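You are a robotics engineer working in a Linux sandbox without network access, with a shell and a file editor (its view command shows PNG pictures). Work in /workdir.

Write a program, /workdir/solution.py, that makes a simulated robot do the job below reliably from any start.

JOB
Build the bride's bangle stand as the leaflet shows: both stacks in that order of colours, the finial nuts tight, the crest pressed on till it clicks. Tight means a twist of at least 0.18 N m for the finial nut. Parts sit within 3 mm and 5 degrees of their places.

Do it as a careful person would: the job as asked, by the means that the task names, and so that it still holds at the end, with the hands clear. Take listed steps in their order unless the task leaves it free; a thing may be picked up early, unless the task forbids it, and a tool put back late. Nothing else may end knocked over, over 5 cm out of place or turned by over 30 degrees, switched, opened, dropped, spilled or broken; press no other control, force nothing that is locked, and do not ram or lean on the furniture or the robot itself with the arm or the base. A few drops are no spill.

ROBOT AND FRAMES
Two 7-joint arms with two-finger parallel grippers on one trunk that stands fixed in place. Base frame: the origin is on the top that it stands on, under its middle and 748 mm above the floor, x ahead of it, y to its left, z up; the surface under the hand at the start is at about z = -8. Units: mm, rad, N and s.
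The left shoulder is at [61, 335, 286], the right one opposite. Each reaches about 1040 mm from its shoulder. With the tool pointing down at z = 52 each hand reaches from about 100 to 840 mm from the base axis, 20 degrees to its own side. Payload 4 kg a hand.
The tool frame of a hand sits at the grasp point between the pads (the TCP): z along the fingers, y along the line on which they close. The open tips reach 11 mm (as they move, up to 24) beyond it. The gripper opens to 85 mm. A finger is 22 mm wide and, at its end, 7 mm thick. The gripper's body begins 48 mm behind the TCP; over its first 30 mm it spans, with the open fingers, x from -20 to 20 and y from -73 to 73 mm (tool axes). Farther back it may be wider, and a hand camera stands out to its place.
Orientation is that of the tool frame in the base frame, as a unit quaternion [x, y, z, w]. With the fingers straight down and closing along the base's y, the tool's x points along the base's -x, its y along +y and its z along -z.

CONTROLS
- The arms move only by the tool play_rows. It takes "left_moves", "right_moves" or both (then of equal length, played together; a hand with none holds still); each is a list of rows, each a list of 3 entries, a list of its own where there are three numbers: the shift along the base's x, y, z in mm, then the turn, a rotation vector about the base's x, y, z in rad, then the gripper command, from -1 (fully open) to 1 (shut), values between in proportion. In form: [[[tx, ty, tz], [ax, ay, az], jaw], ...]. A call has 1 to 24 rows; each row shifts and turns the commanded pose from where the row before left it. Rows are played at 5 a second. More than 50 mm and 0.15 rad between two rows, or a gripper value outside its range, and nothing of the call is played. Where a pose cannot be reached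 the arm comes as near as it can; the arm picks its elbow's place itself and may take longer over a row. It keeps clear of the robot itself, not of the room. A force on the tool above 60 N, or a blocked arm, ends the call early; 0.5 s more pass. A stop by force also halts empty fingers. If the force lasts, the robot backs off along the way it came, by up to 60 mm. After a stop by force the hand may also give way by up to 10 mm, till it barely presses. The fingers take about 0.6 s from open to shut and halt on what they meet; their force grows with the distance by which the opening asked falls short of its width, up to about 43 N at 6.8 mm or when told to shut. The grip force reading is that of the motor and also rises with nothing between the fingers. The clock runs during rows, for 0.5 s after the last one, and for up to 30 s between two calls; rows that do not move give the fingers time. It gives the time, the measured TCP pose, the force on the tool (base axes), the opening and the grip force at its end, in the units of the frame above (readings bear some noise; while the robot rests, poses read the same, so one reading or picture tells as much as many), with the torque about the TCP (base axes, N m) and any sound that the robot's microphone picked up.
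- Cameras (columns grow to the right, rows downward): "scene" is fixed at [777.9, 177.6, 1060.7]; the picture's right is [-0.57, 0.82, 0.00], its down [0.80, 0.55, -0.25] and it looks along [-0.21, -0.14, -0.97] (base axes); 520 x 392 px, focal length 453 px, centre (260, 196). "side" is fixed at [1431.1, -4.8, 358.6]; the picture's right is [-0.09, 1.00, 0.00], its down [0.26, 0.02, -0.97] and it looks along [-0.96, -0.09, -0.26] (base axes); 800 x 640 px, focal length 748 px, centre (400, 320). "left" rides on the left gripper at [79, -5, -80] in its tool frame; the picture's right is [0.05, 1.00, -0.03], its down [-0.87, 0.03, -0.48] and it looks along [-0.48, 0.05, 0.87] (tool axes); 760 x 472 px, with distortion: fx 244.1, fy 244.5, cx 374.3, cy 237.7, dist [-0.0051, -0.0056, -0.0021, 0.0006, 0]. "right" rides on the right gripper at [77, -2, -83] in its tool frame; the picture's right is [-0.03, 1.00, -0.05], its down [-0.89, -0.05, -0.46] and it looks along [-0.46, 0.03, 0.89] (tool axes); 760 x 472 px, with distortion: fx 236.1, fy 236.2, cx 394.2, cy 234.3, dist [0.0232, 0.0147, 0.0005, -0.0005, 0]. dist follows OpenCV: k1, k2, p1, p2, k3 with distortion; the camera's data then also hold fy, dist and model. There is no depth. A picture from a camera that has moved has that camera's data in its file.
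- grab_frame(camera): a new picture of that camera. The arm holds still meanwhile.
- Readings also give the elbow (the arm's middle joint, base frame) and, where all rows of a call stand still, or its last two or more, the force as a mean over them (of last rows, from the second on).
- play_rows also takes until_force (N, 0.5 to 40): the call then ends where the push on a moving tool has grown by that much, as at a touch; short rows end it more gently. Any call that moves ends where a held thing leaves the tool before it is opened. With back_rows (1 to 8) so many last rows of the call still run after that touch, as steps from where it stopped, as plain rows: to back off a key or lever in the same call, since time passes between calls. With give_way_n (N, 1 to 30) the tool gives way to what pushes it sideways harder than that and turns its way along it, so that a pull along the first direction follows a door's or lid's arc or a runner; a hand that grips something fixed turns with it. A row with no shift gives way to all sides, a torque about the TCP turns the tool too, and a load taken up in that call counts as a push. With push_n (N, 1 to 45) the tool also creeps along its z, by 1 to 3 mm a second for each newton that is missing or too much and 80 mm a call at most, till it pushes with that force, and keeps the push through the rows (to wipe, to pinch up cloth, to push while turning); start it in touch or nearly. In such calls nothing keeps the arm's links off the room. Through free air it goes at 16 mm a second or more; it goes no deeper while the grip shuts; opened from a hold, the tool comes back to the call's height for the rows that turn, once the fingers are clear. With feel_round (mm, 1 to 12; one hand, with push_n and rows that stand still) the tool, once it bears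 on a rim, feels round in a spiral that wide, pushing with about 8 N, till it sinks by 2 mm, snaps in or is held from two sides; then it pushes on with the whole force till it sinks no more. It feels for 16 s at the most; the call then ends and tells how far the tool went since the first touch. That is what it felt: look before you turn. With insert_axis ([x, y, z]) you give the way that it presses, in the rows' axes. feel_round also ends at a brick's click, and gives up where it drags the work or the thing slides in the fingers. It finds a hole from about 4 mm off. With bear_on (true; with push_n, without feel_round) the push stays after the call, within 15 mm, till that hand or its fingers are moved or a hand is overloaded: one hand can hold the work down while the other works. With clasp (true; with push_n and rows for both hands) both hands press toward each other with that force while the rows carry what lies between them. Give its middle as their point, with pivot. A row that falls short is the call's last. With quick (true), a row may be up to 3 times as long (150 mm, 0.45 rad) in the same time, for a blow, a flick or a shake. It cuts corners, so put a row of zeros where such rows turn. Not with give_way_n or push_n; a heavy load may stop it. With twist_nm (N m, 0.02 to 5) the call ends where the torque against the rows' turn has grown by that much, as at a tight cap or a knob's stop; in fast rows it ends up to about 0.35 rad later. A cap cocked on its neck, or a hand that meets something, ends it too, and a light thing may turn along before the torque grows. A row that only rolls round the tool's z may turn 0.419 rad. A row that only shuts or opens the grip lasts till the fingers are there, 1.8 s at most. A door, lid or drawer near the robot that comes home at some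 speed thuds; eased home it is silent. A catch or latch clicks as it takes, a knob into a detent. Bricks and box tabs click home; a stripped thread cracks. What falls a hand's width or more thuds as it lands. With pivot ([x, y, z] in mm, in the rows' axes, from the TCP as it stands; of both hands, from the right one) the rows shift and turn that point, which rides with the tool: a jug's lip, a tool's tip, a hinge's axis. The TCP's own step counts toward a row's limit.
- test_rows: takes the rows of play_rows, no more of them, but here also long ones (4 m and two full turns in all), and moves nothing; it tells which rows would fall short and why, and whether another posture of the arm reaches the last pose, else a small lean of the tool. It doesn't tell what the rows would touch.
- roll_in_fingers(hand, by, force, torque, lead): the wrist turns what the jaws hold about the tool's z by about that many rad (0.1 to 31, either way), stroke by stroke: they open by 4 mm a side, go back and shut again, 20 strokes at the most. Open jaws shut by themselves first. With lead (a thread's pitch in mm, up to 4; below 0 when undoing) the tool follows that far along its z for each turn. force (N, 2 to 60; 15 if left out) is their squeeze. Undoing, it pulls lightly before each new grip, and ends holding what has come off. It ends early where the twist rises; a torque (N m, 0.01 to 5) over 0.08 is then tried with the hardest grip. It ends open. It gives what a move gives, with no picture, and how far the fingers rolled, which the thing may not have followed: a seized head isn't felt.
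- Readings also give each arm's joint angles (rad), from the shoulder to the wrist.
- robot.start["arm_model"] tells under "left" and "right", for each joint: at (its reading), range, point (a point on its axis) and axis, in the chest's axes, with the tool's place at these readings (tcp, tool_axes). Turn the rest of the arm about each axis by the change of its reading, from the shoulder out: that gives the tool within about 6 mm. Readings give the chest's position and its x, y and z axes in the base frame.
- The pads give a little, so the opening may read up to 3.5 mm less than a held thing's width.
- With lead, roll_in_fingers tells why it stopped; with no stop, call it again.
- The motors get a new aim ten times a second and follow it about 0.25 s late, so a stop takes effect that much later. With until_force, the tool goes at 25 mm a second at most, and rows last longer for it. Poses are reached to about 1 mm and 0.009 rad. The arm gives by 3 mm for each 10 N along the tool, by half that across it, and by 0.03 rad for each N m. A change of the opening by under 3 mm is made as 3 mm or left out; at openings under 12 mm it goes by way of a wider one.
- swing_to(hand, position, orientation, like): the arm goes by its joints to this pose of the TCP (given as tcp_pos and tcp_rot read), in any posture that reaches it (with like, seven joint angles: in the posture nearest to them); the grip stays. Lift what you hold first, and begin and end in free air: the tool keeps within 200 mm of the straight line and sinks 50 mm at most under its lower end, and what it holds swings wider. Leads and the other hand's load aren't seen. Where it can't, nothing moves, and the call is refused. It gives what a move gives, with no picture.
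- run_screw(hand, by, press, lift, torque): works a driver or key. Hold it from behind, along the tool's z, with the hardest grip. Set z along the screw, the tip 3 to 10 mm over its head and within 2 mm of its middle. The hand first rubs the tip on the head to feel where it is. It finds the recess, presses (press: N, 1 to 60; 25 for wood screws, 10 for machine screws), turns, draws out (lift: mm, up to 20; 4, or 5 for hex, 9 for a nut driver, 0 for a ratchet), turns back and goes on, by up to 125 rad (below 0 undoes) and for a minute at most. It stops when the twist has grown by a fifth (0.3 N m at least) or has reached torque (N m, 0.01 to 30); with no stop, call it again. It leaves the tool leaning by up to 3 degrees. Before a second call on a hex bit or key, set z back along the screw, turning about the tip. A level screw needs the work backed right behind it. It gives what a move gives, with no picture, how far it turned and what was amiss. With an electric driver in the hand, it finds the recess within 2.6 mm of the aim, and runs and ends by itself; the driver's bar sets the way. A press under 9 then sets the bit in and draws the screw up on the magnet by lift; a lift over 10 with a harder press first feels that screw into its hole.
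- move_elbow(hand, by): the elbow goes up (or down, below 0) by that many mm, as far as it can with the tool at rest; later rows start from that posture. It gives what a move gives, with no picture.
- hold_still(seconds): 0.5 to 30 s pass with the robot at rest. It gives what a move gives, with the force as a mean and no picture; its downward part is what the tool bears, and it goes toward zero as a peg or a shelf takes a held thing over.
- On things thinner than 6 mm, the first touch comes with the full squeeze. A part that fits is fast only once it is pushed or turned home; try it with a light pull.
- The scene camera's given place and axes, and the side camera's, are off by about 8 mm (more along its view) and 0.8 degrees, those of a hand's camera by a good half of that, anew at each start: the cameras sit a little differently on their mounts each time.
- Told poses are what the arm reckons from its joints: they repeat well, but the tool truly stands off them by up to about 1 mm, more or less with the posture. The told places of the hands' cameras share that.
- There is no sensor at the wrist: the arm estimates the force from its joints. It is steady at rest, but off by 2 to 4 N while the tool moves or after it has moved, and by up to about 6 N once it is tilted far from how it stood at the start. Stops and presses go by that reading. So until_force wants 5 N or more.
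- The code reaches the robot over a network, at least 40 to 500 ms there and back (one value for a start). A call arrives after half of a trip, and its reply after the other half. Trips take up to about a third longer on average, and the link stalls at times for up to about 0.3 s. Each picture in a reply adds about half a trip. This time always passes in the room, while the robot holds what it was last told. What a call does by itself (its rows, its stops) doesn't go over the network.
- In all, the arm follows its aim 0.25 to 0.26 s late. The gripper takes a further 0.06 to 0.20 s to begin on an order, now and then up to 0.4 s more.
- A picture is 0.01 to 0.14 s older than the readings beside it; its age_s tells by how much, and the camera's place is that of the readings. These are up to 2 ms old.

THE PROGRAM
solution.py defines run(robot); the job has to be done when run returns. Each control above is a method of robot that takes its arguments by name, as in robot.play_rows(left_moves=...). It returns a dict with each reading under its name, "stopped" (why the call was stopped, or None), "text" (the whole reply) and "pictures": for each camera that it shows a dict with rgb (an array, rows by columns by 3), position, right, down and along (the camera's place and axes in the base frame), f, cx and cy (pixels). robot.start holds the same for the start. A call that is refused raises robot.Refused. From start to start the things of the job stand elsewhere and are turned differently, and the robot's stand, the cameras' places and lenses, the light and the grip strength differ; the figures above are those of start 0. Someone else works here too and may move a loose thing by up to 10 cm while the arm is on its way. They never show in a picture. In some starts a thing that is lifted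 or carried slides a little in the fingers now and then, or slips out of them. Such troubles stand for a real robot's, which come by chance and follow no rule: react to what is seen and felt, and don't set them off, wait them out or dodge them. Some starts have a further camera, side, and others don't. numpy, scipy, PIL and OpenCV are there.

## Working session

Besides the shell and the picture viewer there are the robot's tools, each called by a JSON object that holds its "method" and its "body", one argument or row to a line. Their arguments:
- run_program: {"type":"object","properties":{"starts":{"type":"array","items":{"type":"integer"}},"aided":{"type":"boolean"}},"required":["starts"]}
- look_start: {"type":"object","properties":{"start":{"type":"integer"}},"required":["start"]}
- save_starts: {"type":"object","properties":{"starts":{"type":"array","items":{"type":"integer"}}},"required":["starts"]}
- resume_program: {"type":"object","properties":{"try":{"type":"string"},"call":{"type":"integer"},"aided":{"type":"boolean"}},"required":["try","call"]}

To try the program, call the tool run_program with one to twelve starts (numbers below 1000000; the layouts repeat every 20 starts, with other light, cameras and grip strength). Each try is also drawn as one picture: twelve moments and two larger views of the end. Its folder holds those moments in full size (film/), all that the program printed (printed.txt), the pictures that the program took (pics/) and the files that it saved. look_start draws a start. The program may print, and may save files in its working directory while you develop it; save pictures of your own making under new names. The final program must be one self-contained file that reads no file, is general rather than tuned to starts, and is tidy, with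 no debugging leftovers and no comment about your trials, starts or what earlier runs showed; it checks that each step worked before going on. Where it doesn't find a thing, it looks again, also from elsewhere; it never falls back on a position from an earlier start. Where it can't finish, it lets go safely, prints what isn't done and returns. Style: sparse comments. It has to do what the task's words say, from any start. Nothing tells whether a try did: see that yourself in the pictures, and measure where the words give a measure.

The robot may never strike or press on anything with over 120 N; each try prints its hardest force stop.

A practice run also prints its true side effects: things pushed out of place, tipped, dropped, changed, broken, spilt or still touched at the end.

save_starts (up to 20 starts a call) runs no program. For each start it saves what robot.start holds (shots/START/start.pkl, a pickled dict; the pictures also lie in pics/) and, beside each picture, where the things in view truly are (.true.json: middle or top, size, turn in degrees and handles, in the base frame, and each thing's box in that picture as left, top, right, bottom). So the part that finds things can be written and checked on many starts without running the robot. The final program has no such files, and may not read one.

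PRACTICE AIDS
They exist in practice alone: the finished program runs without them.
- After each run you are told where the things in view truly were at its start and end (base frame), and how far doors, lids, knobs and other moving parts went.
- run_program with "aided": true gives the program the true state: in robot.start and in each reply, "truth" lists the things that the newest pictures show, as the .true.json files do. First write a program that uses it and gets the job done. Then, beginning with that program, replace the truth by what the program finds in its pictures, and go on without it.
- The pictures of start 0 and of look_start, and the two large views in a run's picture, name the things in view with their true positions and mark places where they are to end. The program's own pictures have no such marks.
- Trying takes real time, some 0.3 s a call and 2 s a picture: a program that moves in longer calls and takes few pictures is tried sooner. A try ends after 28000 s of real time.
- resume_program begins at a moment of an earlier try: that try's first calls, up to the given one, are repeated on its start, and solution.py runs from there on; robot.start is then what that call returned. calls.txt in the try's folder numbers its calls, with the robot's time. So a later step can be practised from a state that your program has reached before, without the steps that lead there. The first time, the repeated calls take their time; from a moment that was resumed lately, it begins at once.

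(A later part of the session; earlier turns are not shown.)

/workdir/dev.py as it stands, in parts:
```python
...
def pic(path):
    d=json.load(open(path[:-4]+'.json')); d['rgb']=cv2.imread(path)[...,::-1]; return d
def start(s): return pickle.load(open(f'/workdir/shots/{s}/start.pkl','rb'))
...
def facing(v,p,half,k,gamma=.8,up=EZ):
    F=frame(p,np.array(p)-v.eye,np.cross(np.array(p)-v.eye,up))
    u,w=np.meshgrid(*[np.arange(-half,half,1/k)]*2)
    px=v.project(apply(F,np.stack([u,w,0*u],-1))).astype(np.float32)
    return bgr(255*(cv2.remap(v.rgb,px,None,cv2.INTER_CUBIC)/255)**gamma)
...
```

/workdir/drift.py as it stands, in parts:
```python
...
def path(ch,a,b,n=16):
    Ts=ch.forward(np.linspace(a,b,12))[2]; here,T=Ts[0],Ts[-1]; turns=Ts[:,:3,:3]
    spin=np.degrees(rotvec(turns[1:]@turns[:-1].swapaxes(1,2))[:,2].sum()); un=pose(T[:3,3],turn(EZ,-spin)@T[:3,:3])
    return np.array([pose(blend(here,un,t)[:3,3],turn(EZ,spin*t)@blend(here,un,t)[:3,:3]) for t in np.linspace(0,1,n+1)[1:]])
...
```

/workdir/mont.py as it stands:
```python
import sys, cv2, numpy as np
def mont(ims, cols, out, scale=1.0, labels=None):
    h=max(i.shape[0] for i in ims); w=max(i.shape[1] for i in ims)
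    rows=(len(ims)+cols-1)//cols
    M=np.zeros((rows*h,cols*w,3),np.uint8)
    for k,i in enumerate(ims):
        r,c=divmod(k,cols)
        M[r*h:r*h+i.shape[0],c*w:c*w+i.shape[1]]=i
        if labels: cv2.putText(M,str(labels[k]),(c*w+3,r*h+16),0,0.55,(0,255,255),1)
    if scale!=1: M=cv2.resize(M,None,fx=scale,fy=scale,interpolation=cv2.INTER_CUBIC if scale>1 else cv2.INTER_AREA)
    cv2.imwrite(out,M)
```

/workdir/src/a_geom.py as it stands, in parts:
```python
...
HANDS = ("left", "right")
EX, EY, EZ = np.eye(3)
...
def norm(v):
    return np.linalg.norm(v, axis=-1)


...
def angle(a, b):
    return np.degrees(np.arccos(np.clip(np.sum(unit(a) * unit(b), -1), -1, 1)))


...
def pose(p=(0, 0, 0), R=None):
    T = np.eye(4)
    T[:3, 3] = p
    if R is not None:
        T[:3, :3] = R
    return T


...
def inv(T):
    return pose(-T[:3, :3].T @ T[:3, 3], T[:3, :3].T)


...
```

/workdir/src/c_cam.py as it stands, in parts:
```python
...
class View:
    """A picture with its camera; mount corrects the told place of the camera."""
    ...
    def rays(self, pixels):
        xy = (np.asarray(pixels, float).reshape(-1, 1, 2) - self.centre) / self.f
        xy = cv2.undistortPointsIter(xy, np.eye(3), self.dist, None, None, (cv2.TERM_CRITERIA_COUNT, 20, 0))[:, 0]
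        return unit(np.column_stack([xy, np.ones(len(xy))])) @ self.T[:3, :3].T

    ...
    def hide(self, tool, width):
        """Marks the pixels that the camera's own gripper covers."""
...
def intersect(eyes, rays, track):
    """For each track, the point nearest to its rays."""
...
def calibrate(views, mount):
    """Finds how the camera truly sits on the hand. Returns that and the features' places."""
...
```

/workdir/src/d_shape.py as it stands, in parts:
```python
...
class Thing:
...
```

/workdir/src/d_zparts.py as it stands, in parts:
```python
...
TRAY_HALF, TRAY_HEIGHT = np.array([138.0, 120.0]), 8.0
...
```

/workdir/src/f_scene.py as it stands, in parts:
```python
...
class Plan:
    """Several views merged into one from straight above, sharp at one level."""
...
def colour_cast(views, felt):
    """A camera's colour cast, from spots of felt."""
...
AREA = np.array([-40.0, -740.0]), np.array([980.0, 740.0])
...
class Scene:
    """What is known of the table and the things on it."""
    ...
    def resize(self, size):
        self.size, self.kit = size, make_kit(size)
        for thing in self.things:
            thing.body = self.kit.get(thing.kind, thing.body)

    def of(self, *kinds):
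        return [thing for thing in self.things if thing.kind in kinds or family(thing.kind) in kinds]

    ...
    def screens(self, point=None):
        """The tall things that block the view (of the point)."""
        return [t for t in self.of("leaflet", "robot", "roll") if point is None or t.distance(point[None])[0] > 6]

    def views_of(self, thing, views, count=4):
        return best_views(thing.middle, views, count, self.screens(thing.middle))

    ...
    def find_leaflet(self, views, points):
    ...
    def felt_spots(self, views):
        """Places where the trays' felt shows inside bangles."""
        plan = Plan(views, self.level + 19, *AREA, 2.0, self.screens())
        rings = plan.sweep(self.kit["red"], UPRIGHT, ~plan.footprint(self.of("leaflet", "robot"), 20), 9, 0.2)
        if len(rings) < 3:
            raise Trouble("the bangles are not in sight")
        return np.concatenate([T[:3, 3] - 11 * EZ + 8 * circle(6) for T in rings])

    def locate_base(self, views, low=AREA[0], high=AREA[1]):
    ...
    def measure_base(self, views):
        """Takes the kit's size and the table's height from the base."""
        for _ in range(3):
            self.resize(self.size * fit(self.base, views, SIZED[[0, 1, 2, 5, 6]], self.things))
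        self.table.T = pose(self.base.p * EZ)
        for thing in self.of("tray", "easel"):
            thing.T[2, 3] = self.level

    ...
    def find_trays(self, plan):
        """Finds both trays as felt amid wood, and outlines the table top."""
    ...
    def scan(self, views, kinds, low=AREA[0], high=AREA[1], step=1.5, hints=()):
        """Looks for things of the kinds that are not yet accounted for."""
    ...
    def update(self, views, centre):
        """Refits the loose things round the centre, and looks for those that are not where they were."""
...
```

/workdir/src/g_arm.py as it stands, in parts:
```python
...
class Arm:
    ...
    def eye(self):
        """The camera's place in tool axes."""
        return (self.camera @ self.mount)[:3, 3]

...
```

View /workdir/v/a.png

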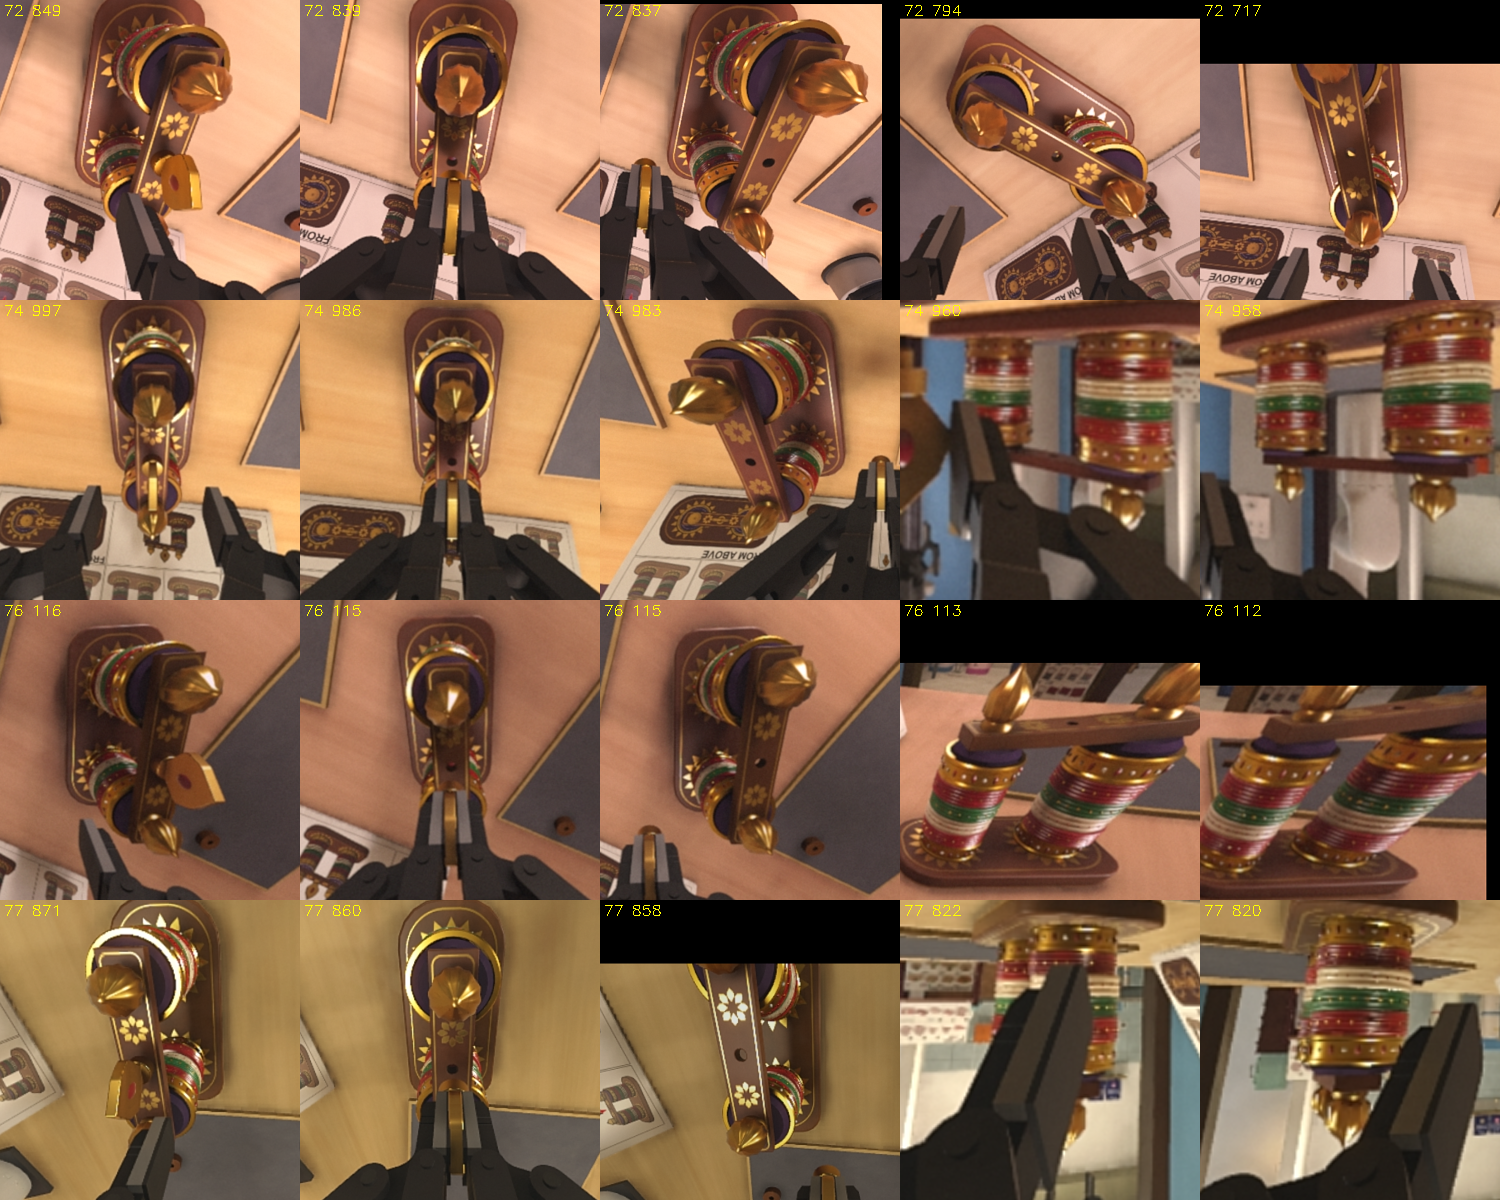

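View /workdir/runs/020_start76/film.png

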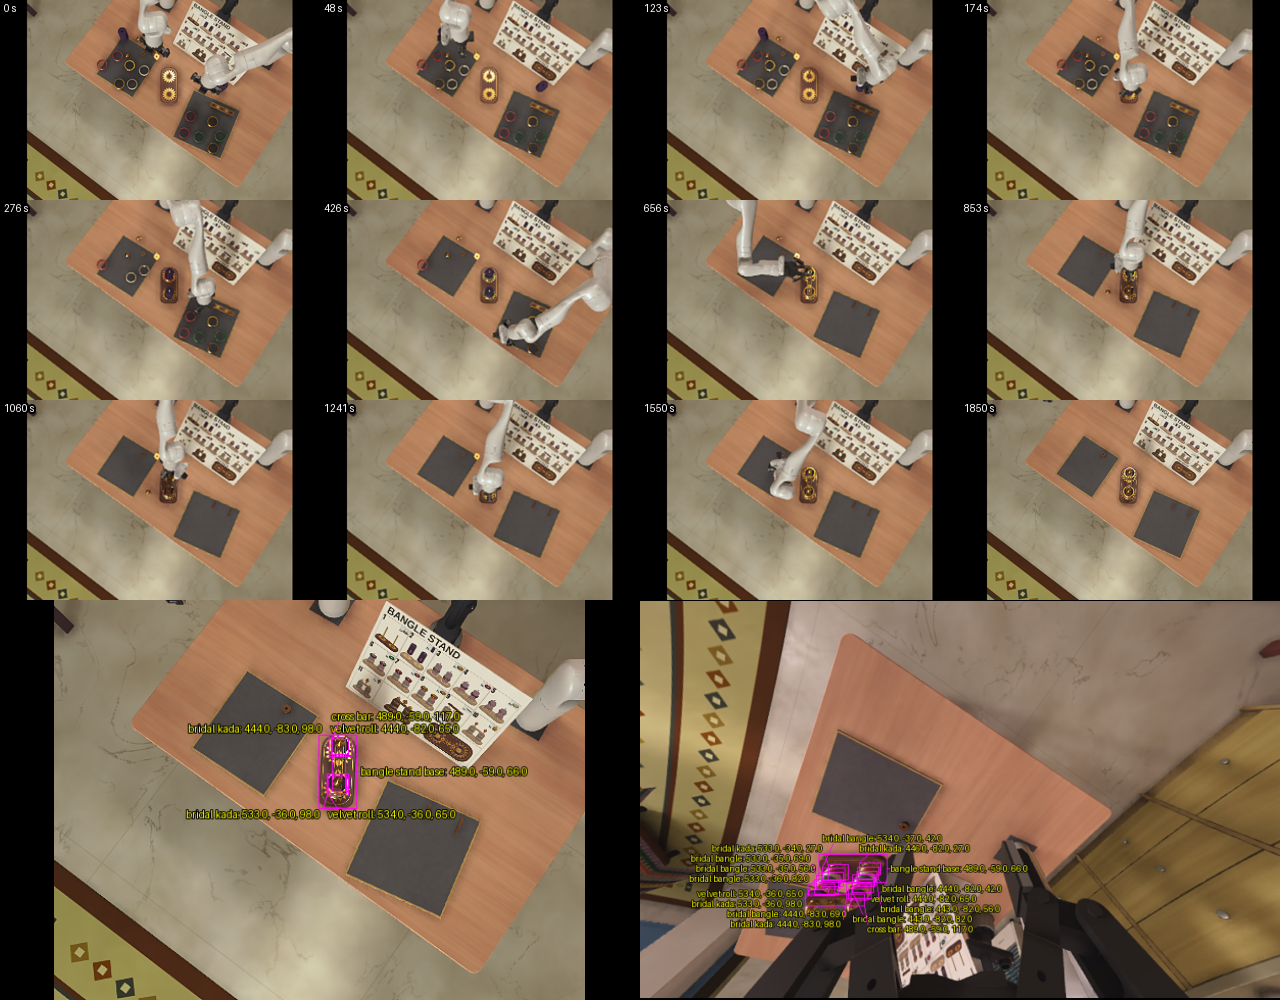

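```bash
cd /workdir && awk '{print $1,$2,$4}' runs/020_start76/calls.txt | awk '$1>470 && $3!="play_rows" && $3!="test_rows" {printf "%s(%d)%s ", $1,$2,substr($3,1,4)}'; echo; ls runs/020_start76/pics/*.png | xargs -n1 basename | sort -n | awk -F_ '$1>520{printf "%s ",$1}'
```

```text
475(573)grab 477(574)grab 485(587)grab 490(595)grab 492(596)grab 498(616)swin 500(617)grab 509(628)grab 511(629)grab 522(644)grab 524(645)grab 527(647)grab 530(648)grab 533(650)grab 543(672)grab 546(675)grab 548(676)grab 550(677)grab 552(678)grab 555(680)grab 558(682)grab 561(684)grab 564(686)grab 567(689)grab 570(691)grab 573(694)grab 576(697)grab 580(706)grab 582(707)grab 590(721)grab 597(729)grab 599(731)grab 608(742)grab 610(743)grab 620(770)grab 624(773)grab 626(775)grab 630(789)roll 634(807)roll 636(822)roll 638(837)roll 640(853)roll 646(871)roll 648(887)roll 654(903)roll 660(923)roll 663(938)roll 667(953)roll 672(970)roll 678(986)roll 680(1002)roll 683(1016)roll 685(1032)roll 689(1051)roll 702(1066)grab 705(1069)grab 707(1070)grab 709(1071)grab 712(1099)grab 714(1100)grab 721(1109)grab 728(1121)swin 730(1122)grab 732(1123)grab 740(1134)grab 751(1146)grab 754(1148)grab 763(1159)grab 765(1160)grab 773(1168)grab 777(1174)grab 779(1175)grab 783(1189)roll 789(1208)roll 792(1222)roll 798(1240)roll 801(1255)roll 804(1271)roll 810(1290)roll 816(1309)roll 822(1328)roll 825(1343)roll 831(1362)roll 833(1376)roll 835(1392)roll 838(1408)roll 840(1424)roll 846(1443)roll 848(1460)roll 904(1527)grab 907(1530)grab 909(1531)grab 911(1532)grab 913(1549)swin 915(1550)grab 917(1551)grab 921(1559)grab 924(1561)grab 928(1568)grab 930(1570)grab 934(1574)grab 936(1576)grab 939(1580)grab 942(1585)grab 944(1587)grab 954(1605)grab 956(1607)grab 968(1638)grab 971(1639)grab 975(1644)grab 977(1645)grab 979(1647)grab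 983(1665)swin 984(1669)swin 986(1672)grab 988(1673)grab 995(1689)swin 996(1689)grab 1007(1699)grab 1009(1700)grab 1012(1704)grab 1015(1705)grab 1017(1708)grab 1020(1709)grab 1022(1711)grab 1025(1726)grab 1027(1731)swin 1029(1732)grab 1035(1747)swin 1036(1751)swin 1038(1753)grab 1046(1767)swin 1047(1770)swin 1051(1774)grab 1053(1776)grab 1064(1793)grab 1066(1796)grab 1077(1809)grab 1080(1811)grab 1091(1825)grab 1093(1827)grab 1103(1843)grab 
528 534 536 544 554 556 567 569 572 575 578 589 592 594 596 598 601 604 607 610 613 617 620 623 627 629 637 645 647 656 658 669 673 675 757 760 762 764 767 769 776 786 788 796 807 810 819 821 829 833 835 965 968 970 972 977 979 983 986 990 992 996 998 1001 1004 1006 1016 1018 1031 1034 1038 1040 1042 1049 1051 1059 1070 1072 1075 1078 1080 1083 1085 1089 1093 1102 1115 1117 1128 1130 1141 1144 1156 1158 1168 
```

```bash
cd /workdir && cat > pm.py <<'E'
import sys,glob,cv2,numpy as np
run=glob.glob(f'runs/*_start{sys.argv[1]}')[-1]; ims=[]
for n in sys.argv[2:]:
    im=cv2.resize(cv2.imread(glob.glob(f'{run}/pics/{int(n):03d}_*.png')[0]),(506,314),interpolation=cv2.INTER_AREA); cv2.putText(im,n,(3,15),0,0.55,(0,255,255),2); ims.append(im)
while len(ims)%3: ims.append(ims[0]*0)
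cv2.imwrite('v/a.png',np.vstack([np.hstack(ims[i:i+3]) for i in range(0,len(ims),3)]))
E
python3 pm.py 76 554 556 567 569 575 578 589 592 594 && cp v/a.png v/a1.png && python3 pm.py 76 977 979 1006 1018 1031 1049 1051 1059 1072 1089 1093 1102 && cp v/a.png v/a2.png; sed -n 848,905p runs/020_start76/calls.txt | awk '{printf "%s ",$2}'
```

```text
1460.0 1461.3 1462.1 1462.8 1463.6 1464.4 1465.5 1466.9 1468.2 1469.5 1470.9 1472.2 1473.6 1475.0 1476.3 1477.1 1477.8 1479.0 1480.3 1481.7 1483.0 1484.3 1485.7 1487.0 1488.4 1489.7 1491.1 1492.7 1493.4 1494.1 1494.9 1496.0 1497.4 1498.7 1500.1 1501.4 1502.8 1504.1 1505.5 1506.8 1508.2 1509.8 1510.5 1511.4 1512.8 1514.1 1515.5 1516.8 1518.2 1519.5 1520.9 1522.2 1523.6 1525.0 1526.1 1527.3 1527.3 1527.5 
```

View /workdir/v/a1.png

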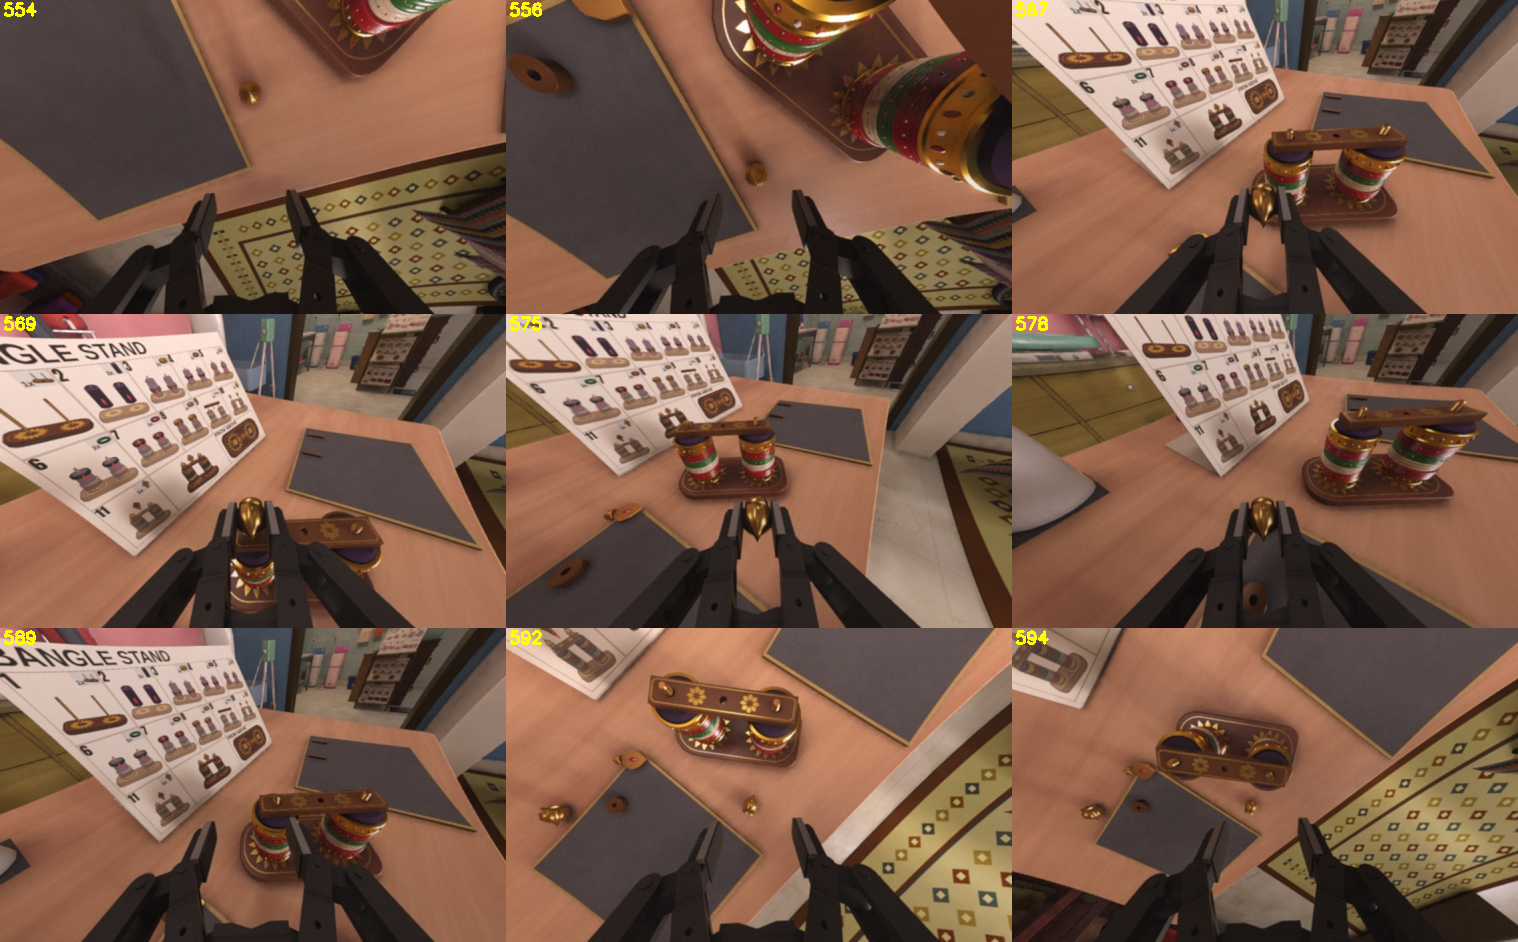

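View /workdir/v/a2.png

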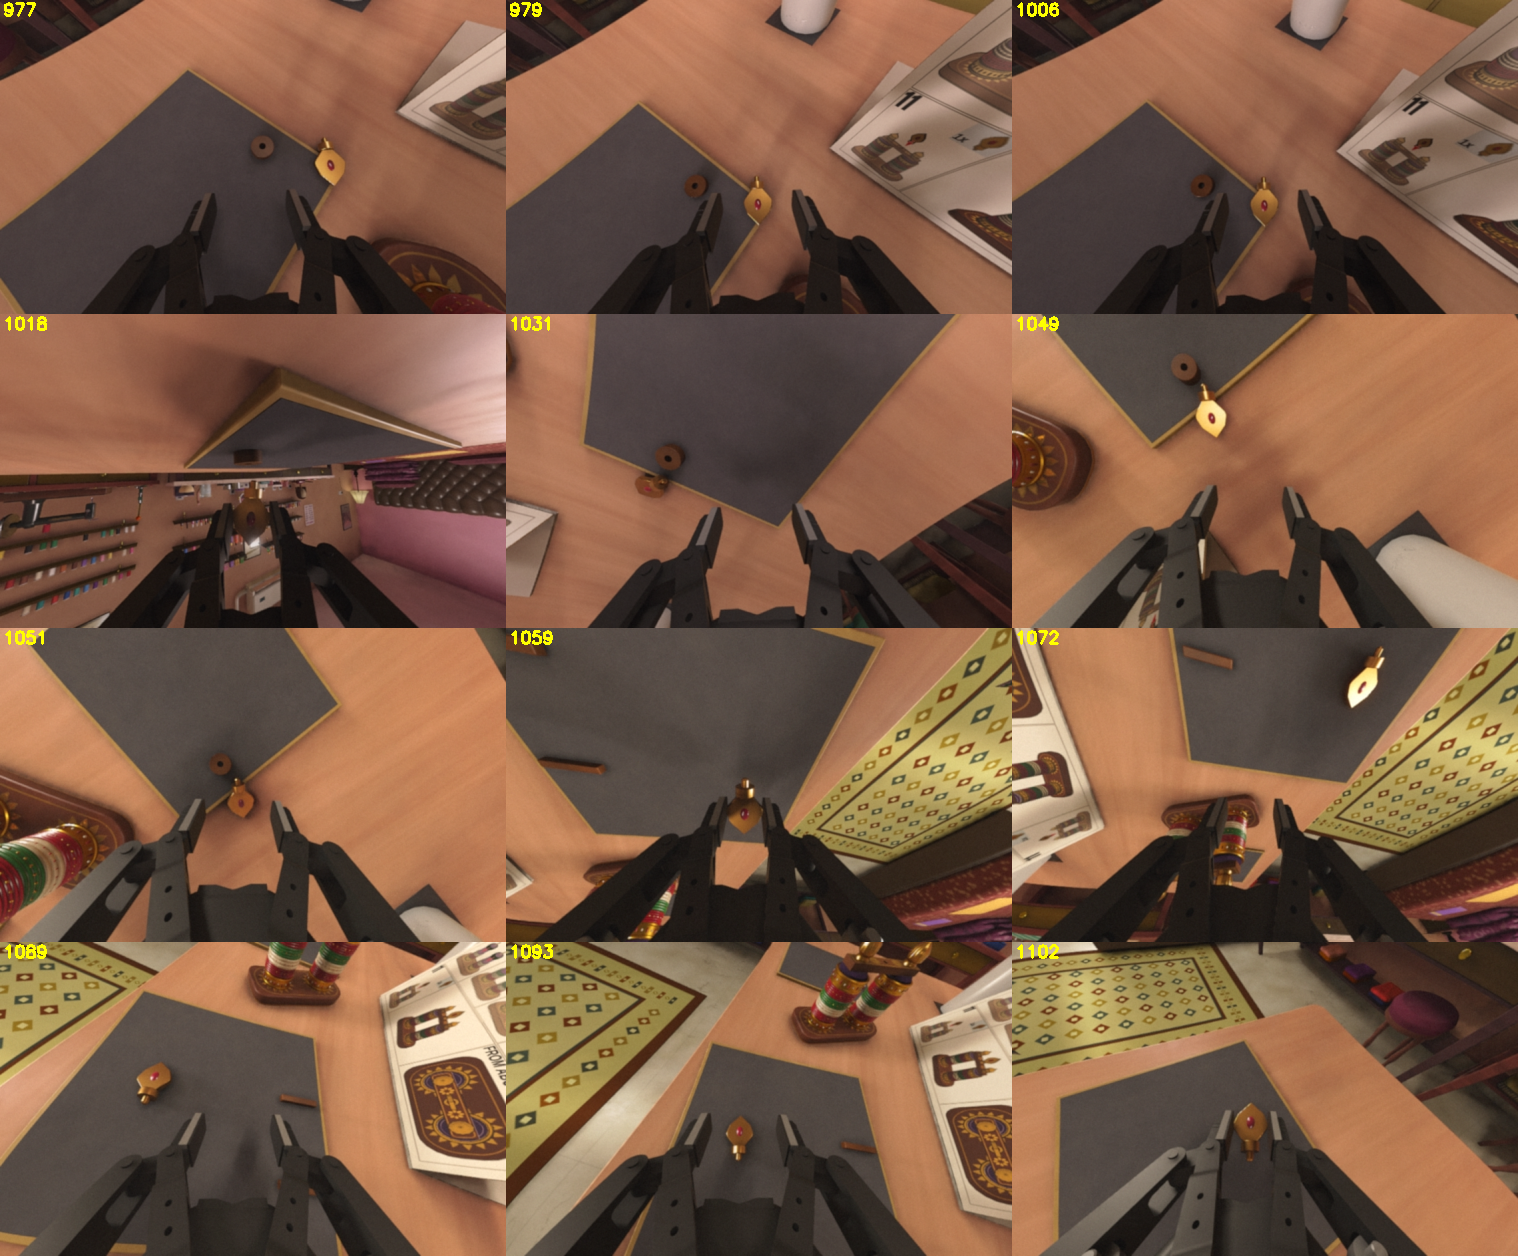

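```bash
cd /workdir && sed -n 624,700p src/f_scene.py; grep -n "GOOD_QUALITY =\|LEAST_QUALITY =\|FREEDOM =" src/*.py; grep -n "    def look(self" -A48 src/g_arm.py
```

```text
    def looks_right(self, thing, views, strictness=1.0):
        kind = family(thing.kind)
        h = surface_hues(thing, views, self.things)
        log("  seen", thing.kind, thing.middle, thing.axis, "q", thing.quality, "foot", apply(thing.T, thing.body.skin)[:, 2].min() - self.level, np.median(h, 0) if len(h) else 0, colour_name(h)[1], len(views)) #DEV
        if thing.quality < strictness * LEAST_QUALITY[kind] or len(h) < 10:
            return False
        warm, yellow, _ = np.median(h, 0)
        if any(encircles(thing, part) for part in self.fitted):
            covering = hues_at(thing, self.size * ROLL_RADIUS * circle(60), circle(60), views, self.things)
            return bangle_colours(covering, lit=4.25)[thing.kind].sum() > 0.45 * max(len(covering), 8)
        if kind == "ring":
            name, share = colour_name(h)
            return (name == thing.kind and share > 0.25
                    and (thing.quality > 0.56 or (self.rests(thing) and not self.is_caught(thing))))
        if kind == "roll":
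            return is_velvet(h).mean() > 0.5
        if kind in ("nut", "crest"):
            return yellow > 0.17 and yellow > warm - 0.08
        return warm > 0.15 and yellow < warm + 0.15 and norm(from_felt(np.median(h, 0)) - self.wood) > 0.12

    def rests(self, ring):
        """Whether something bears the bangle, and also props it if it leans."""
        skin = apply(ring.T, ring.body.skin)
        touching = skin[clearance(skin[:, None], 0.0, [other for other in self.things if other is not ring]) < 5]
        leans = 0.25 < abs(ring.axis[2]) < 0.94
        return len(touching) > 0 and (not leans or np.ptp(touching @ unit(ring.axis * [1, 1, 0])) > 14)

    def is_caught(self, thing):
        """Whether a loose thing hangs or lies on the fitted parts."""
        return self.foot(thing) > 12 and clearance(apply(thing.T, thing.body.skin)[None], 0.0, self.fitted)[0] < 7

    def plausible(self, thing, views):
        return (self.looks_right(thing, views) and thing.quality > self.least[family(thing.kind)]
                and (-4.5 < self.foot(thing) < 30 or self.is_caught(thing)) and not self.overlaps(thing))

    def guesses(self, kind, views, plans, low, high, step):
        if kind == "roll":
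            return self.roll_guesses(views, low, high)
        poses = []
        for height, turns in RESTING[kind]:
            if height not in plans:
                plans.clear()
                plans[height] = Plan(views, self.level + height, low, high, step, self.screens())
            plan = plans[height]
            likely = ~plan.footprint([t for t in self.things if t.kind not in GROUND], 3) * (1 - 0.4 * plan.outside(self.top))
            for ring in self.loose("ring") if kind == "ring" else ():
                cv2.circle(likely, np.round(plan.project(ring.p)).astype(int).tolist(), round(7 / step), 0, -1)
            if kind in ("nut", "crest"):
                h = hues(plan.rgb)
                brass = is_brass(h) & (norm(from_felt(h) - self.wood) > 0.12)
                likely *= 0.7 + 0.8 * cv2.GaussianBlur(np.float32(brass), (0, 0), 6 / step)
            if kind == "crest":
                redness = h[..., 0] - h[..., 1]
                jewel = cv2.GaussianBlur(redness, (0, 0), 2.5 / step) - ndimage.grey_opening(redness, round(15 / step))
                likely *= 1 + 1.5 * ndimage.maximum_filter(np.clip(jewel / 0.15 - 1, 0, 1), round(20 / step))
            count = max(WANTED[kind] - len(self.of(kind)), 1) + 2
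            poses += plan.sweep(self.kit["red" if kind == "ring" else kind], turns, likely, count, 0.2)
        return poses

    def scan(self, views, kinds, low=AREA[0], high=AREA[1], step=1.5, hints=()):
        """Looks for things of the kinds that are not yet accounted for."""
        def adopt(kind, poses):
            found = [thing for thing in (self.examine(kind, T, views) for T in poses) if thing]
            for thing in sorted(found, key=lambda thing: -thing.quality):
                wanted = len(self.of(kind)) < WANTED[kind] or kind == "ring" and thing.quality > GOOD_QUALITY[kind]
                if wanted and not self.overlaps(thing):
                    self.things.append(thing)

        plans = {}
        for kind in (kind for kind in WANTED if kind in kinds):
            hinted = [hint.T for hint in hints if family(hint.kind) == kind]
            adopt(kind, hinted + self.guesses(kind, views, plans, low, high, step))
        for colour in COLOURS if "ring" in kinds else ():
            if self.lacks(colour):
                adopt("ring", self.caught_bangles(colour, views))
            if self.lacks(colour):
                on_table = np.maximum(low, self.top.min(0)), np.minimum(high, self.top.max(0))
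src/f_scene.py:236:FREEDOM = {"bar": FREE, "crest": FREE, "holder": SHIFT, "base": LEVEL}
src/f_scene.py:237:LEAST_QUALITY = {"ring": 0.36, "roll": 0.4, "bar": 0.3, "crest": 0.3, "holder": 0.35, "nut": 0.33, "base": 0.3}
src/f_scene.py:238:GOOD_QUALITY = {"ring": 0.6, "roll": 0.55, "bar": 0.5, "crest": 1.0, "holder": 0.5, "nut": 1.0}
304:    def look(self):
305-        """A new view; it also tells how the load sits in the fingers."""
306-        picture = self.cell.robot.grab_frame(camera=self.name)["pictures"][self.name]
307-        view = View(picture, self.mount, self.cast)
308-        view.hide(self.T, self.width)
309-        if self.load:
310-            self.measure_hold(view)
311-            view.cover(self.load.body, self.load.T)
312-        keep_view(self, picture, view) #DEV
313-        return view
314-
315-    def measure_hold(self, view):
316-        tool, load = self.T, self.load
317-        pad = apply(tool, (tip_reach(self.width) - 7) * EZ)
318-        steady, slid = (Thing(load.kind, load.body, tool @ self.hold) for _ in range(2))
319-        shows_tilt = load.kind != "nut"
320-        turns = [turn(tool[:3, 1], a) for a in span(24 * shows_tilt, 3)]
321-        shifts = grid(span(9, 0.75), span(0.75, 0.75), np.arange(-9, 19 if load.kind == "crest" else 10, 1.5)) @ tool[:3, :3].T
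322-        search(slid, [view], turns, shifts, pivot=pad, doubt=0.008)
323-        for trial in steady, slid:
324-            axes = trial.T[:3, :3].T @ tool[:3, :3]
325-            lever = -apply(inv(trial.T), pad)
326-            freedom = [[*a, 0, 0, 0, 0] for a in axes.T] + [[*np.cross(a, lever) / 25, *a, 0] for a in axes.T]
327-            stiffness = (1.5, 0.3, 1.5, 6, 0.5, 6) if trial is steady else (0.3, 0.3, 0.3, 6, 0.2 if shows_tilt else 0.5, 6)
328-            fit(trial, [view], np.array(freedom), reaches=(4, 3, 2, 1.5), stiffness=stiffness)
329-        best = slid if slid.quality > steady.quality + 0.07 else steady
330-        log("   hold", load.kind, *[x for t in (steady, slid) for x in (t.quality, (t.middle - Thing("", load.body, tool @ self.hold).middle) @ tool[:3, :3], np.degrees(rotvec((inv(tool) @ t.T @ inv(self.hold))[:3, :3])))], "SLID" * (best is slid)) #DEV
331-        load.quality = best.quality
332-        if best.quality > 0.8 * LEAST_QUALITY[family(load.kind)]:
333-            self.hold = inv(tool) @ best.T
334-        load.T = tool @ self.hold
335-
336-
```

```bash
cd /workdir && cat src/e_fit.py; grep -n "nut" src/d_zparts.py; sed -n 1,15p dev.py
```

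```text
# ---------------------------------------------------------------- fitting shapes to pictures

def structure(view):
    """Per pixel, the structure tensor (xx, xy, yy) of the log colours, in units of the grain."""
    image = cv2.GaussianBlur(cv2.log(view.rgb.astype(np.float32) + 25), (0, 0), 0.6)
    gx, gy = cv2.Scharr(image, -1, 1, 0, scale=1 / 32), cv2.Scharr(image, -1, 0, 1, scale=1 / 32)
    tensor = cv2.merge([cv2.transform(product, np.ones((1, 3))) for product in (gx * gx, gx * gy, gy * gy)])
    grain = np.sqrt(np.median(tensor[::3, ::3, ::2].sum(2)[view.open[::3, ::3] > 0]))
    return tensor / np.float32(0.02 + 1.2 * grain) ** 2


gradients = functools.lru_cache(maxsize=10)(structure)


def edge_strength(view, pixels, normals):
    """Contrast across the normals, the share of the gradient that lies along them, and what is in view."""
    t, seen = view.sample(pixels, gradients(view))
    nx, ny = normals[..., 0], normals[..., 1]
    across = np.maximum(t[..., 0] * nx * nx + 2 * t[..., 1] * nx * ny + t[..., 2] * ny * ny, 0)
    return np.sqrt(across), across / (t[..., 0] + t[..., 2] + 1e-6), seen


def edge_evidence(strength, share):
    return strength ** 2 / (strength ** 2 + 1) * share ** 3


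def hidden(points, eye, thing, skip=0.5):
    """Which points the thing hides from the eye."""
    local, eye = apply(inv(thing.T), points), apply(inv(thing.T), eye)
    rays = unit(eye - local) + 1e-9
    covered = np.zeros(len(points), bool)
    for solid in thing.body.solids:
        a, b = (solid.low - local) / rays, (solid.high - local) / rays
        enter = np.maximum(np.minimum(a, b).max(1), skip)
        leave = np.minimum(np.maximum(a, b).min(1), norm(eye - local))
        through = np.flatnonzero((enter < leave) & ~covered)
        t = enter[through]
        while len(through):
            d = solid.distance(local[through] + t[:, None] * rays[through])
            covered[through[d < -0.25]] = True
            t = t + np.maximum(d, 1.0 + 0.04 * (t - enter[through]))
            going = (d >= -0.25) & (t < leave[through])
            through, t = through[going], t[going]
    return covered


def outline(thing, view, others=(), most=220):
    """The thing's edges as the view shows them: points and runs in the thing's frame, shares of the whole."""
    edges = thing.body.edges
    sight = unit(apply(inv(thing.T), view.eye) - edges[:, :3])
    a, b = np.sum(edges[:, 6:9] * sight, 1), np.sum(edges[:, 9:12] * sight, 1)
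    drawn = ((a > 0) != (b > 0)) | ((np.minimum(a, b) > 0.12) & (edges[:, 12] > 0))
    edges = edges[drawn]
    points = apply(thing.T, edges[:, :3])
    run = np.cumsum(norm(np.cross(edges[:, 3:6], sight[drawn])) / norm(points - view.eye))
    chosen = np.unique(np.searchsorted(run, (np.arange(most) + 0.5) * run[-1] / most))
    length = np.maximum(np.diff(run, prepend=0)[chosen], run[-1] / most)
    edges, points = edges[chosen], points[chosen]
    shown = ~hidden(points, view.eye, thing)
    whole = length[shown].sum()
    shown &= view.sample(view.project(points)[None])[1][0]
    for other in others:
        if shown.any():
            shown[shown] = ~hidden(points[shown], view.eye, other, 3.0)
    return edges[shown, :3], unit(edges[shown, 3:6]), length[shown] / max(whole, 1e-6)


def on_picture(view, T, points, runs):
    pixels = view.project(apply(T, points))
    along = unit(view.project(apply(T, points + 0.1 * runs)) - pixels)
    return pixels, along[:, ::-1] * [1, -1]


def in_the_way(thing, views, others):
    """Those of the others that may hide some of the thing."""
    sights = np.concatenate([np.linspace(thing.middle, view.eye, 16) for view in views])
    return [other for other in others if other is not thing and other.kind not in GROUND
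            and other.distance(sights, 0).min() < 0.75 * thing.reach + 5]


def match(thing, views, shifts=np.zeros((1, 3)), others=(), most=90):
    """How well the pictures show the thing's outline (0 to 1) at each shift of its place."""
    total, weight = np.zeros(len(shifts)), 0.25
    for view in views:
        points, runs, lengths = outline(thing, view, others, most)
        if len(points):
            pixels, normals = on_picture(view, thing.T, points, runs)
            slopes = view.project(apply(thing.T, points) + np.eye(3)[:, None]) - pixels
            strength, share, seen = edge_strength(view, pixels + np.tensordot(shifts, slopes, 1), np.float32(normals))
            total += np.where(seen, edge_evidence(strength, share), 0.2) @ lengths
            weight += lengths.sum()
    return total / weight


SIZED = np.eye(7)
FREE, ROUND, SHIFT, LEVEL = SIZED[:6], SIZED[:5], SIZED[:3], SIZED[[0, 1, 2, 5]]


def nudged(T, x):
    return T @ pose(x[:3], rotmat(x[3:6] / 25))


def find_edges(view, pixels, normals, reach):
    """Offset of the likeliest edge along each normal, and how sure it is."""
    steps = np.arange(-reach - 0.5, reach + 0.6, 0.5)
    strength, share, seen = edge_strength(view, pixels[:, None] + steps[:, None] * normals[:, None], normals[:, None])
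    strength = ndimage.gaussian_filter1d(strength, 1.0, axis=1, mode="nearest")
    before, here, after = strength[:, :-2], strength[:, 1:-1], strength[:, 2:]
    evidence = (edge_evidence(strength, share) * seen)[:, 1:-1] * (here > before) * (here >= after)
    best = np.arange(len(pixels)), np.argmax(evidence * here ** 0.15 * np.exp(-0.8 * (steps[1:-1] / reach) ** 2), 1)
    fine = 0.25 * (after - before)[best] / np.maximum((2 * here - before - after)[best], 1e-6)
    return steps[1:-1][best[1]] + np.clip(fine, -0.25, 0.25), evidence[best]


def fit(thing, views, freedom=FREE, others=(), reaches=(4, 3, 2, 1.5, 1.5), stiffness=0.02):
    """Moves the thing till its edges lie on the pictures'. Returns the factor by which it should grow.

    Each row of freedom is a way it may move: shift and turn in its own axes, and growth.
    """
    others = in_the_way(thing, views, others)
    moved, growth = np.zeros(len(freedom)), 1.0
    spring = np.diag(np.broadcast_to(stiffness, len(freedom)))
    for reach in reaches:
        slopes, offsets, weights = [], [], []
        for view in views:
            points, runs, lengths = outline(thing, view, others)
            if len(points) < 4:
                continue
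            points = points * growth
            pixels, normals = on_picture(view, thing.T, points, runs)
            offset, evidence = find_edges(view, pixels, normals, reach)
            tried = np.array([apply(nudged(thing.T, x), points * (1 + x[6] / 50)) for x in 0.1 * freedom])
            slopes.append(10 * np.sum((view.project(tried) - pixels) * normals, -1).T)
            offsets.append(offset)
            weights.append(30 * evidence * lengths)
        if not slopes:
            break
        J, offset, weight = map(np.concatenate, (slopes, offsets, weights))
        x = np.zeros(len(freedom))
        for spread in np.geomspace(0.8 * reach, 0.3 * reach, 6):
            w = weight / (1 + ((offset - J @ x) / spread) ** 2) ** 1.5
            x = np.linalg.solve((J.T * w) @ J + spring, (J.T * w) @ offset - spring @ moved)
        moved += x
        thing.T = nudged(thing.T, x @ freedom)
        growth = 1 + (moved @ freedom)[6] / 50
    thing.quality = match(thing, views, others=others, most=220)[0]
    return growth


6:NAMES = {"roll": "velvet roll", "bar": "cross bar", "nut": "finial nut", "crest": "crest",
59:    kit["nut"] = Body(lathe([(0, 10), (3.6, 10), (3.6, 0), (10.4, 0), (10.4, 2.8), (8.5, 4.8), (NUT_RADIUS, 9),
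import glob, json, pickle, sys, os, time
import numpy as np, cv2
np.set_printoptions(precision=2,suppress=True,linewidth=200)
from mont import mont
for _f in sorted(glob.glob('/workdir/src/[a-y]_*.py')):
    exec(compile(open(_f).read(),_f,'exec'))
def pic(path):
    d=json.load(open(path[:-4]+'.json')); d['rgb']=cv2.imread(path)[...,::-1]; return d
def start(s): return pickle.load(open(f'/workdir/shots/{s}/start.pkl','rb'))
def truth(s):
    th={}
    for f in glob.glob(f'/workdir/shots/{s%20}/pics/*.true.json'):
        for t in json.load(open(f))['things']: th[(t['name'],tuple(t['centre']))]=t
    return list(th.values())
def bgr(a): return np.ascontiguousarray(np.clip(a,0,255).astype(np.uint8)[...,::-1])
```

```bash
cd /workdir && grep -n "def examine" -A32 src/f_scene.py; grep -n "RESTING =" -A6 src/f_scene.py; grep -n "def sweep" -A36 src/f_scene.py; grep -n "self.camera\b" src/g_arm.py | head -3; grep -n "def distrust" -A8 src/f_scene.py; grep -n "def mislay" -A10 src/f_scene.py
```

```text
555:    def examine(self, kind, T, views):
556-        """Fits a thing of the kind near a guessed pose; None if the pictures do not bear it out."""
557-        def tipped(*spans):
558-            return [rotmat(thing.T[:3, :3] @ w) for w in grid(*spans)]
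559-
560-        def search_near(turns, others=()):
561-            step = max(0.8, norm(views[0].eye - thing.p) / 300)
562-            heights = np.arange(max(-1.0 - self.foot(thing), -9), max(-self.foot(thing), 0) + 9, 2 * step)
563-            search(thing, views, turns, grid(span(3.5, step), span(3.5, step), heights), others)
564-
565-        thing = Thing(kind, self.kit["red" if kind == "ring" else kind], T)
566-        views = self.views_of(thing, views)
567-        if len(views) < 2:
568-            return None
569-        if kind == "roll":
570-            turns = UPRIGHT + [R for tilt in (45, 67, 90) for R in yaws(15, 180 if tilt == 90 else 360, turn(EX, tilt))]
571-            turns = turns if abs(thing.axis[2]) > 0.01 else yaws(5, 180, LYING)
572-            thing.T = pose(thing.p)
573-            search(thing, views[:3], turns, grid(span(9, 3), span(9, 3), span(16, 4)))
574-            search_near(tipped(span(0.15, 0.075), span(0.15, 0.075), [0]))
575-        elif kind in ("nut", "crest") and abs(thing.axis[2]) < 0.8:
576-            search_near(yaws(20 if kind == "nut" else 180))
577-            search_near(tipped(span(0.25, 0.25), [0], span(0.25, 0.25) if kind == "crest" else [0]))
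578-        elif kind == "bar":
579-            search_near([turn(np.cross(EZ, thing.T[:3, 0]), a) for a in span(8, 4)], self.things)
580-        else:
581-            tips = span(0.12, 0.12) if abs(thing.axis[2]) < 0.99 else [0]
582-            search_near(tipped(tips, tips, [0]), self.things)
583-        if kind == "ring":
584-            fit(thing, views, ROUND, self.things, (3, 2.5, 2))
585-            thing.kind = colour_name(surface_hues(thing, views, self.things))[0]
586-            thing.body = self.kit[thing.kind]
587-        self.refit(thing, views, (3, 2.5, 2, 1.5))
239:RESTING = {"ring": [(19, UPRIGHT)],
240-           "bar": [(25, yaws(3, 180)), (14, yaws(3, 180)), (30, yaws(3, 180, LYING))],
241-           "crest": [(13, yaws(12, first=turn(EX, 97))), (6, yaws(12, first=turn(EX, 97)))],
242-           "holder": [(16, UPRIGHT)],
243-           "nut": [(19, yaws(20, first=LYING)), (19, yaws(20, first=turn(EX, 128))), (19, UPRIGHT)]}
244-
245-
50:    def sweep(self, body, turns, likely, count, least):
51-        """The poses, best first, at which the outline of the body shows; likely weighs the places."""
52-        if self.evidence is None:
53-            t = structure(self)
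54-            self.evidence = []
55-            for nx, ny, _ in circle(16)[:8] @ turn(EZ, 11.25):
56-                across = np.maximum(t @ np.float32([nx * nx, 2 * nx * ny, ny * ny]), 0)
57-                evidence = edge_evidence(np.sqrt(across), across / (t[..., 0] + t[..., 2] + 1e-6)) * self.open
58-                self.evidence.append(np.pad(cv2.GaussianBlur(evidence, (0, 0), 0.7), 130))
59-        rows, columns = self.open.shape
60-        best, which = np.zeros((rows, columns), np.float32), np.zeros((rows, columns), int)
61-        middle = (body.bounds.low + body.bounds.high) / 2
62-        for k, R in enumerate(turns):
63-            thing = Thing("", body, pose(np.append(self.low, 0) - R @ middle, R))
64-            points, runs, lengths = outline(thing, self, most=int(np.clip(1.5 * thing.reach, 36, 140)))
65-            pixels, normals = on_picture(self, thing.T, points, runs)
66-            bins = np.round(np.arctan2(normals[:, 1], normals[:, 0]) * 8 / np.pi).astype(int) % 8
67-            score = np.zeros_like(best)
68-            for (u, v), b, length in zip(np.round(pixels).astype(int) + 130, bins, lengths):
69-                cv2.scaleAdd(self.evidence[b][v:v + rows, u:u + columns], float(length), score, score)
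70-            which[score > best] = k
71-            np.maximum(best, score, best)
72-        best *= likely
73-        poses = []
74-        while len(poses) < count and best.max() > least:
75-            v, u = np.unravel_index(best.argmax(), best.shape)
76-            R = turns[which[v, u]]
77-            poses.append(pose(np.append(self.place((u, v)), self.level) - R @ middle, R))
78-            cv2.circle(best, (int(u), int(v)), round(15 / self.step), 0, -1)
79-        return poses
80-
81-
82-def hues(rgb, cast=0.0):
83-    """Log ratios of red to green and of green to blue, and log brightness."""
84-    c = np.log(np.asarray(rgb, np.float32) + 10) - cast
85-    return np.stack([c[..., 0] - c[..., 1], c[..., 1] - c[..., 2], c[..., 1]], -1)
86-
26:        self.camera = inv(self.T) @ View(start["pictures"][name]).told
49:        return (self.camera @ self.mount)[:3, 3]
259:        view.remount(inv(view.told) @ self.camera @ self.mount)
292:    def distrust(self, kind, quality):
293-        """Asks more of later sightings where a weak one has proved false."""
294-        kind = family(kind)
295-        if quality < LEAST_QUALITY[kind] + 0.08:
296-            self.least[kind] = min(self.least[kind] + 0.04, LEAST_QUALITY[kind] + 0.08)
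297-
298-    def screens(self, point=None):
299-        """The tall things that block the view (of the point)."""
300-        return [t for t in self.of("leaflet", "robot", "roll") if point is None or t.distance(point[None])[0] > 6]
287:    def mislay(self, thing):
288-        self.things.remove(thing)
289-        self.fitted = [part for part in self.fitted if part is not thing]
290-        self.missing.append(thing)
291-
292-    def distrust(self, kind, quality):
293-        """Asks more of later sightings where a weak one has proved false."""
294-        kind = family(kind)
295-        if quality < LEAST_QUALITY[kind] + 0.08:
296-            self.least[kind] = min(self.least[kind] + 0.04, LEAST_QUALITY[kind] + 0.08)
297-
```

```bash
cd /workdir && cat > rb.py <<'E'
"""rebuild views and scene of a run that has no dev records"""
from job0 import *
from dev import _D
_D['f']=open('/dev/null','w')
def rebuild(run,upto=150):
    fs={int(os.path.basename(f).split('_')[0]):f for f in glob.glob(f'runs/{run}/pics/*t.png') if not os.path.basename(f).startswith('000_')}
    st=start(0); cam={h:inv(pose(st[h+'_tcp_pos'],Rotation.from_quat(st[h+'_tcp_rot']).as_matrix()))@View(st['pictures'][h]).told for h in HANDS}
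    hand=lambda n:'left' if 'left' in fs[n] else 'right'
    mounts={h:np.eye(4) for h in HANDS}; casts={h:0.0 for h in HANDS}
    def view(n,w=60):
        v=View(pic(fs[n]),mounts[hand(n)],casts[hand(n)]); v.tool=v.told@inv(cam[hand(n)]); v.hide(v.tool,w); v.open=cv2.erode(v.open,np.ones((15,15))); v.n=n; return v
    ns=sorted(fs); high={h:[view(n,85) for n in ns[:16] if hand(n)==h] for h in HANDS}; pts=[]
    for h in HANDS: mounts[h],p=calibrate(high[h],np.eye(4)); pts.append(p)
    S=Scene([np.array([61,335,286.]),np.array([61,-335,286.])]); H=high['left']+high['right']
    S.find_leaflet(H,np.vstack(pts)); felt=S.felt_spots(H)
    for h in HANDS:
        casts[h]=colour_cast(high[h],felt)
        for v in high[h]: v.cast=casts[h]
    S.scan(H,['roll']); S.base=S.locate_base(H); S.things.append(S.base); S.measure_base(S.views_of(S.base,H,8))
    S.find_trays(Plan(H,S.level+TRAY_HEIGHT,*AREA,2.0,S.screens())); S.things=[t for t in S.things if t.kind!='roll']
    return S,view
E
cat > t44.py <<'E'
from rb import *
S,view=rebuild('020_start76')
V=[view(554),view(556)]
px=np.array([[250,92],[250,174]])*1.5
mid=intersect(np.array([v.eye for v in V]),np.array([v.rays(p)[0] for v,p in zip(V,px)]),np.zeros(2,int))[0]
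print(mid,S.level,S.size,[norm(v.eye-mid) for v in V],angle(V[0].eye-mid,V[1].eye-mid),[angle(v.eye-mid,EZ) for v in V])
_D['f']=sys.stdout
t=Thing('nut',S.kit['nut'],pose((*mid[:2],S.level))); S.things.append(t); S.update(V,mid)
for t in S.of('nut'): print(t.middle,t.axis,t.quality)
ims=[facing(v,mid,35,5) for v in V]
cv2.imwrite('v/a.png',np.hstack(ims))
E
python3 t44.py
```

```text
[ 561.31 -157.36   11.23] -3.4391686294449992 1.0067248472772008 [np.float64(173.0032446636235), np.float64(171.3353896521134)] 30.471449455290568 [np.float64(1.5413820709730732), np.float64(32.00180204091859)]Traceback (most recent call last):
  File "/workdir/t44.py", line 7, in <module>
    _D['f']=sys.stdout
    ^^
NameError: name '_D' is not defined
```

View /workdir/v/a.png

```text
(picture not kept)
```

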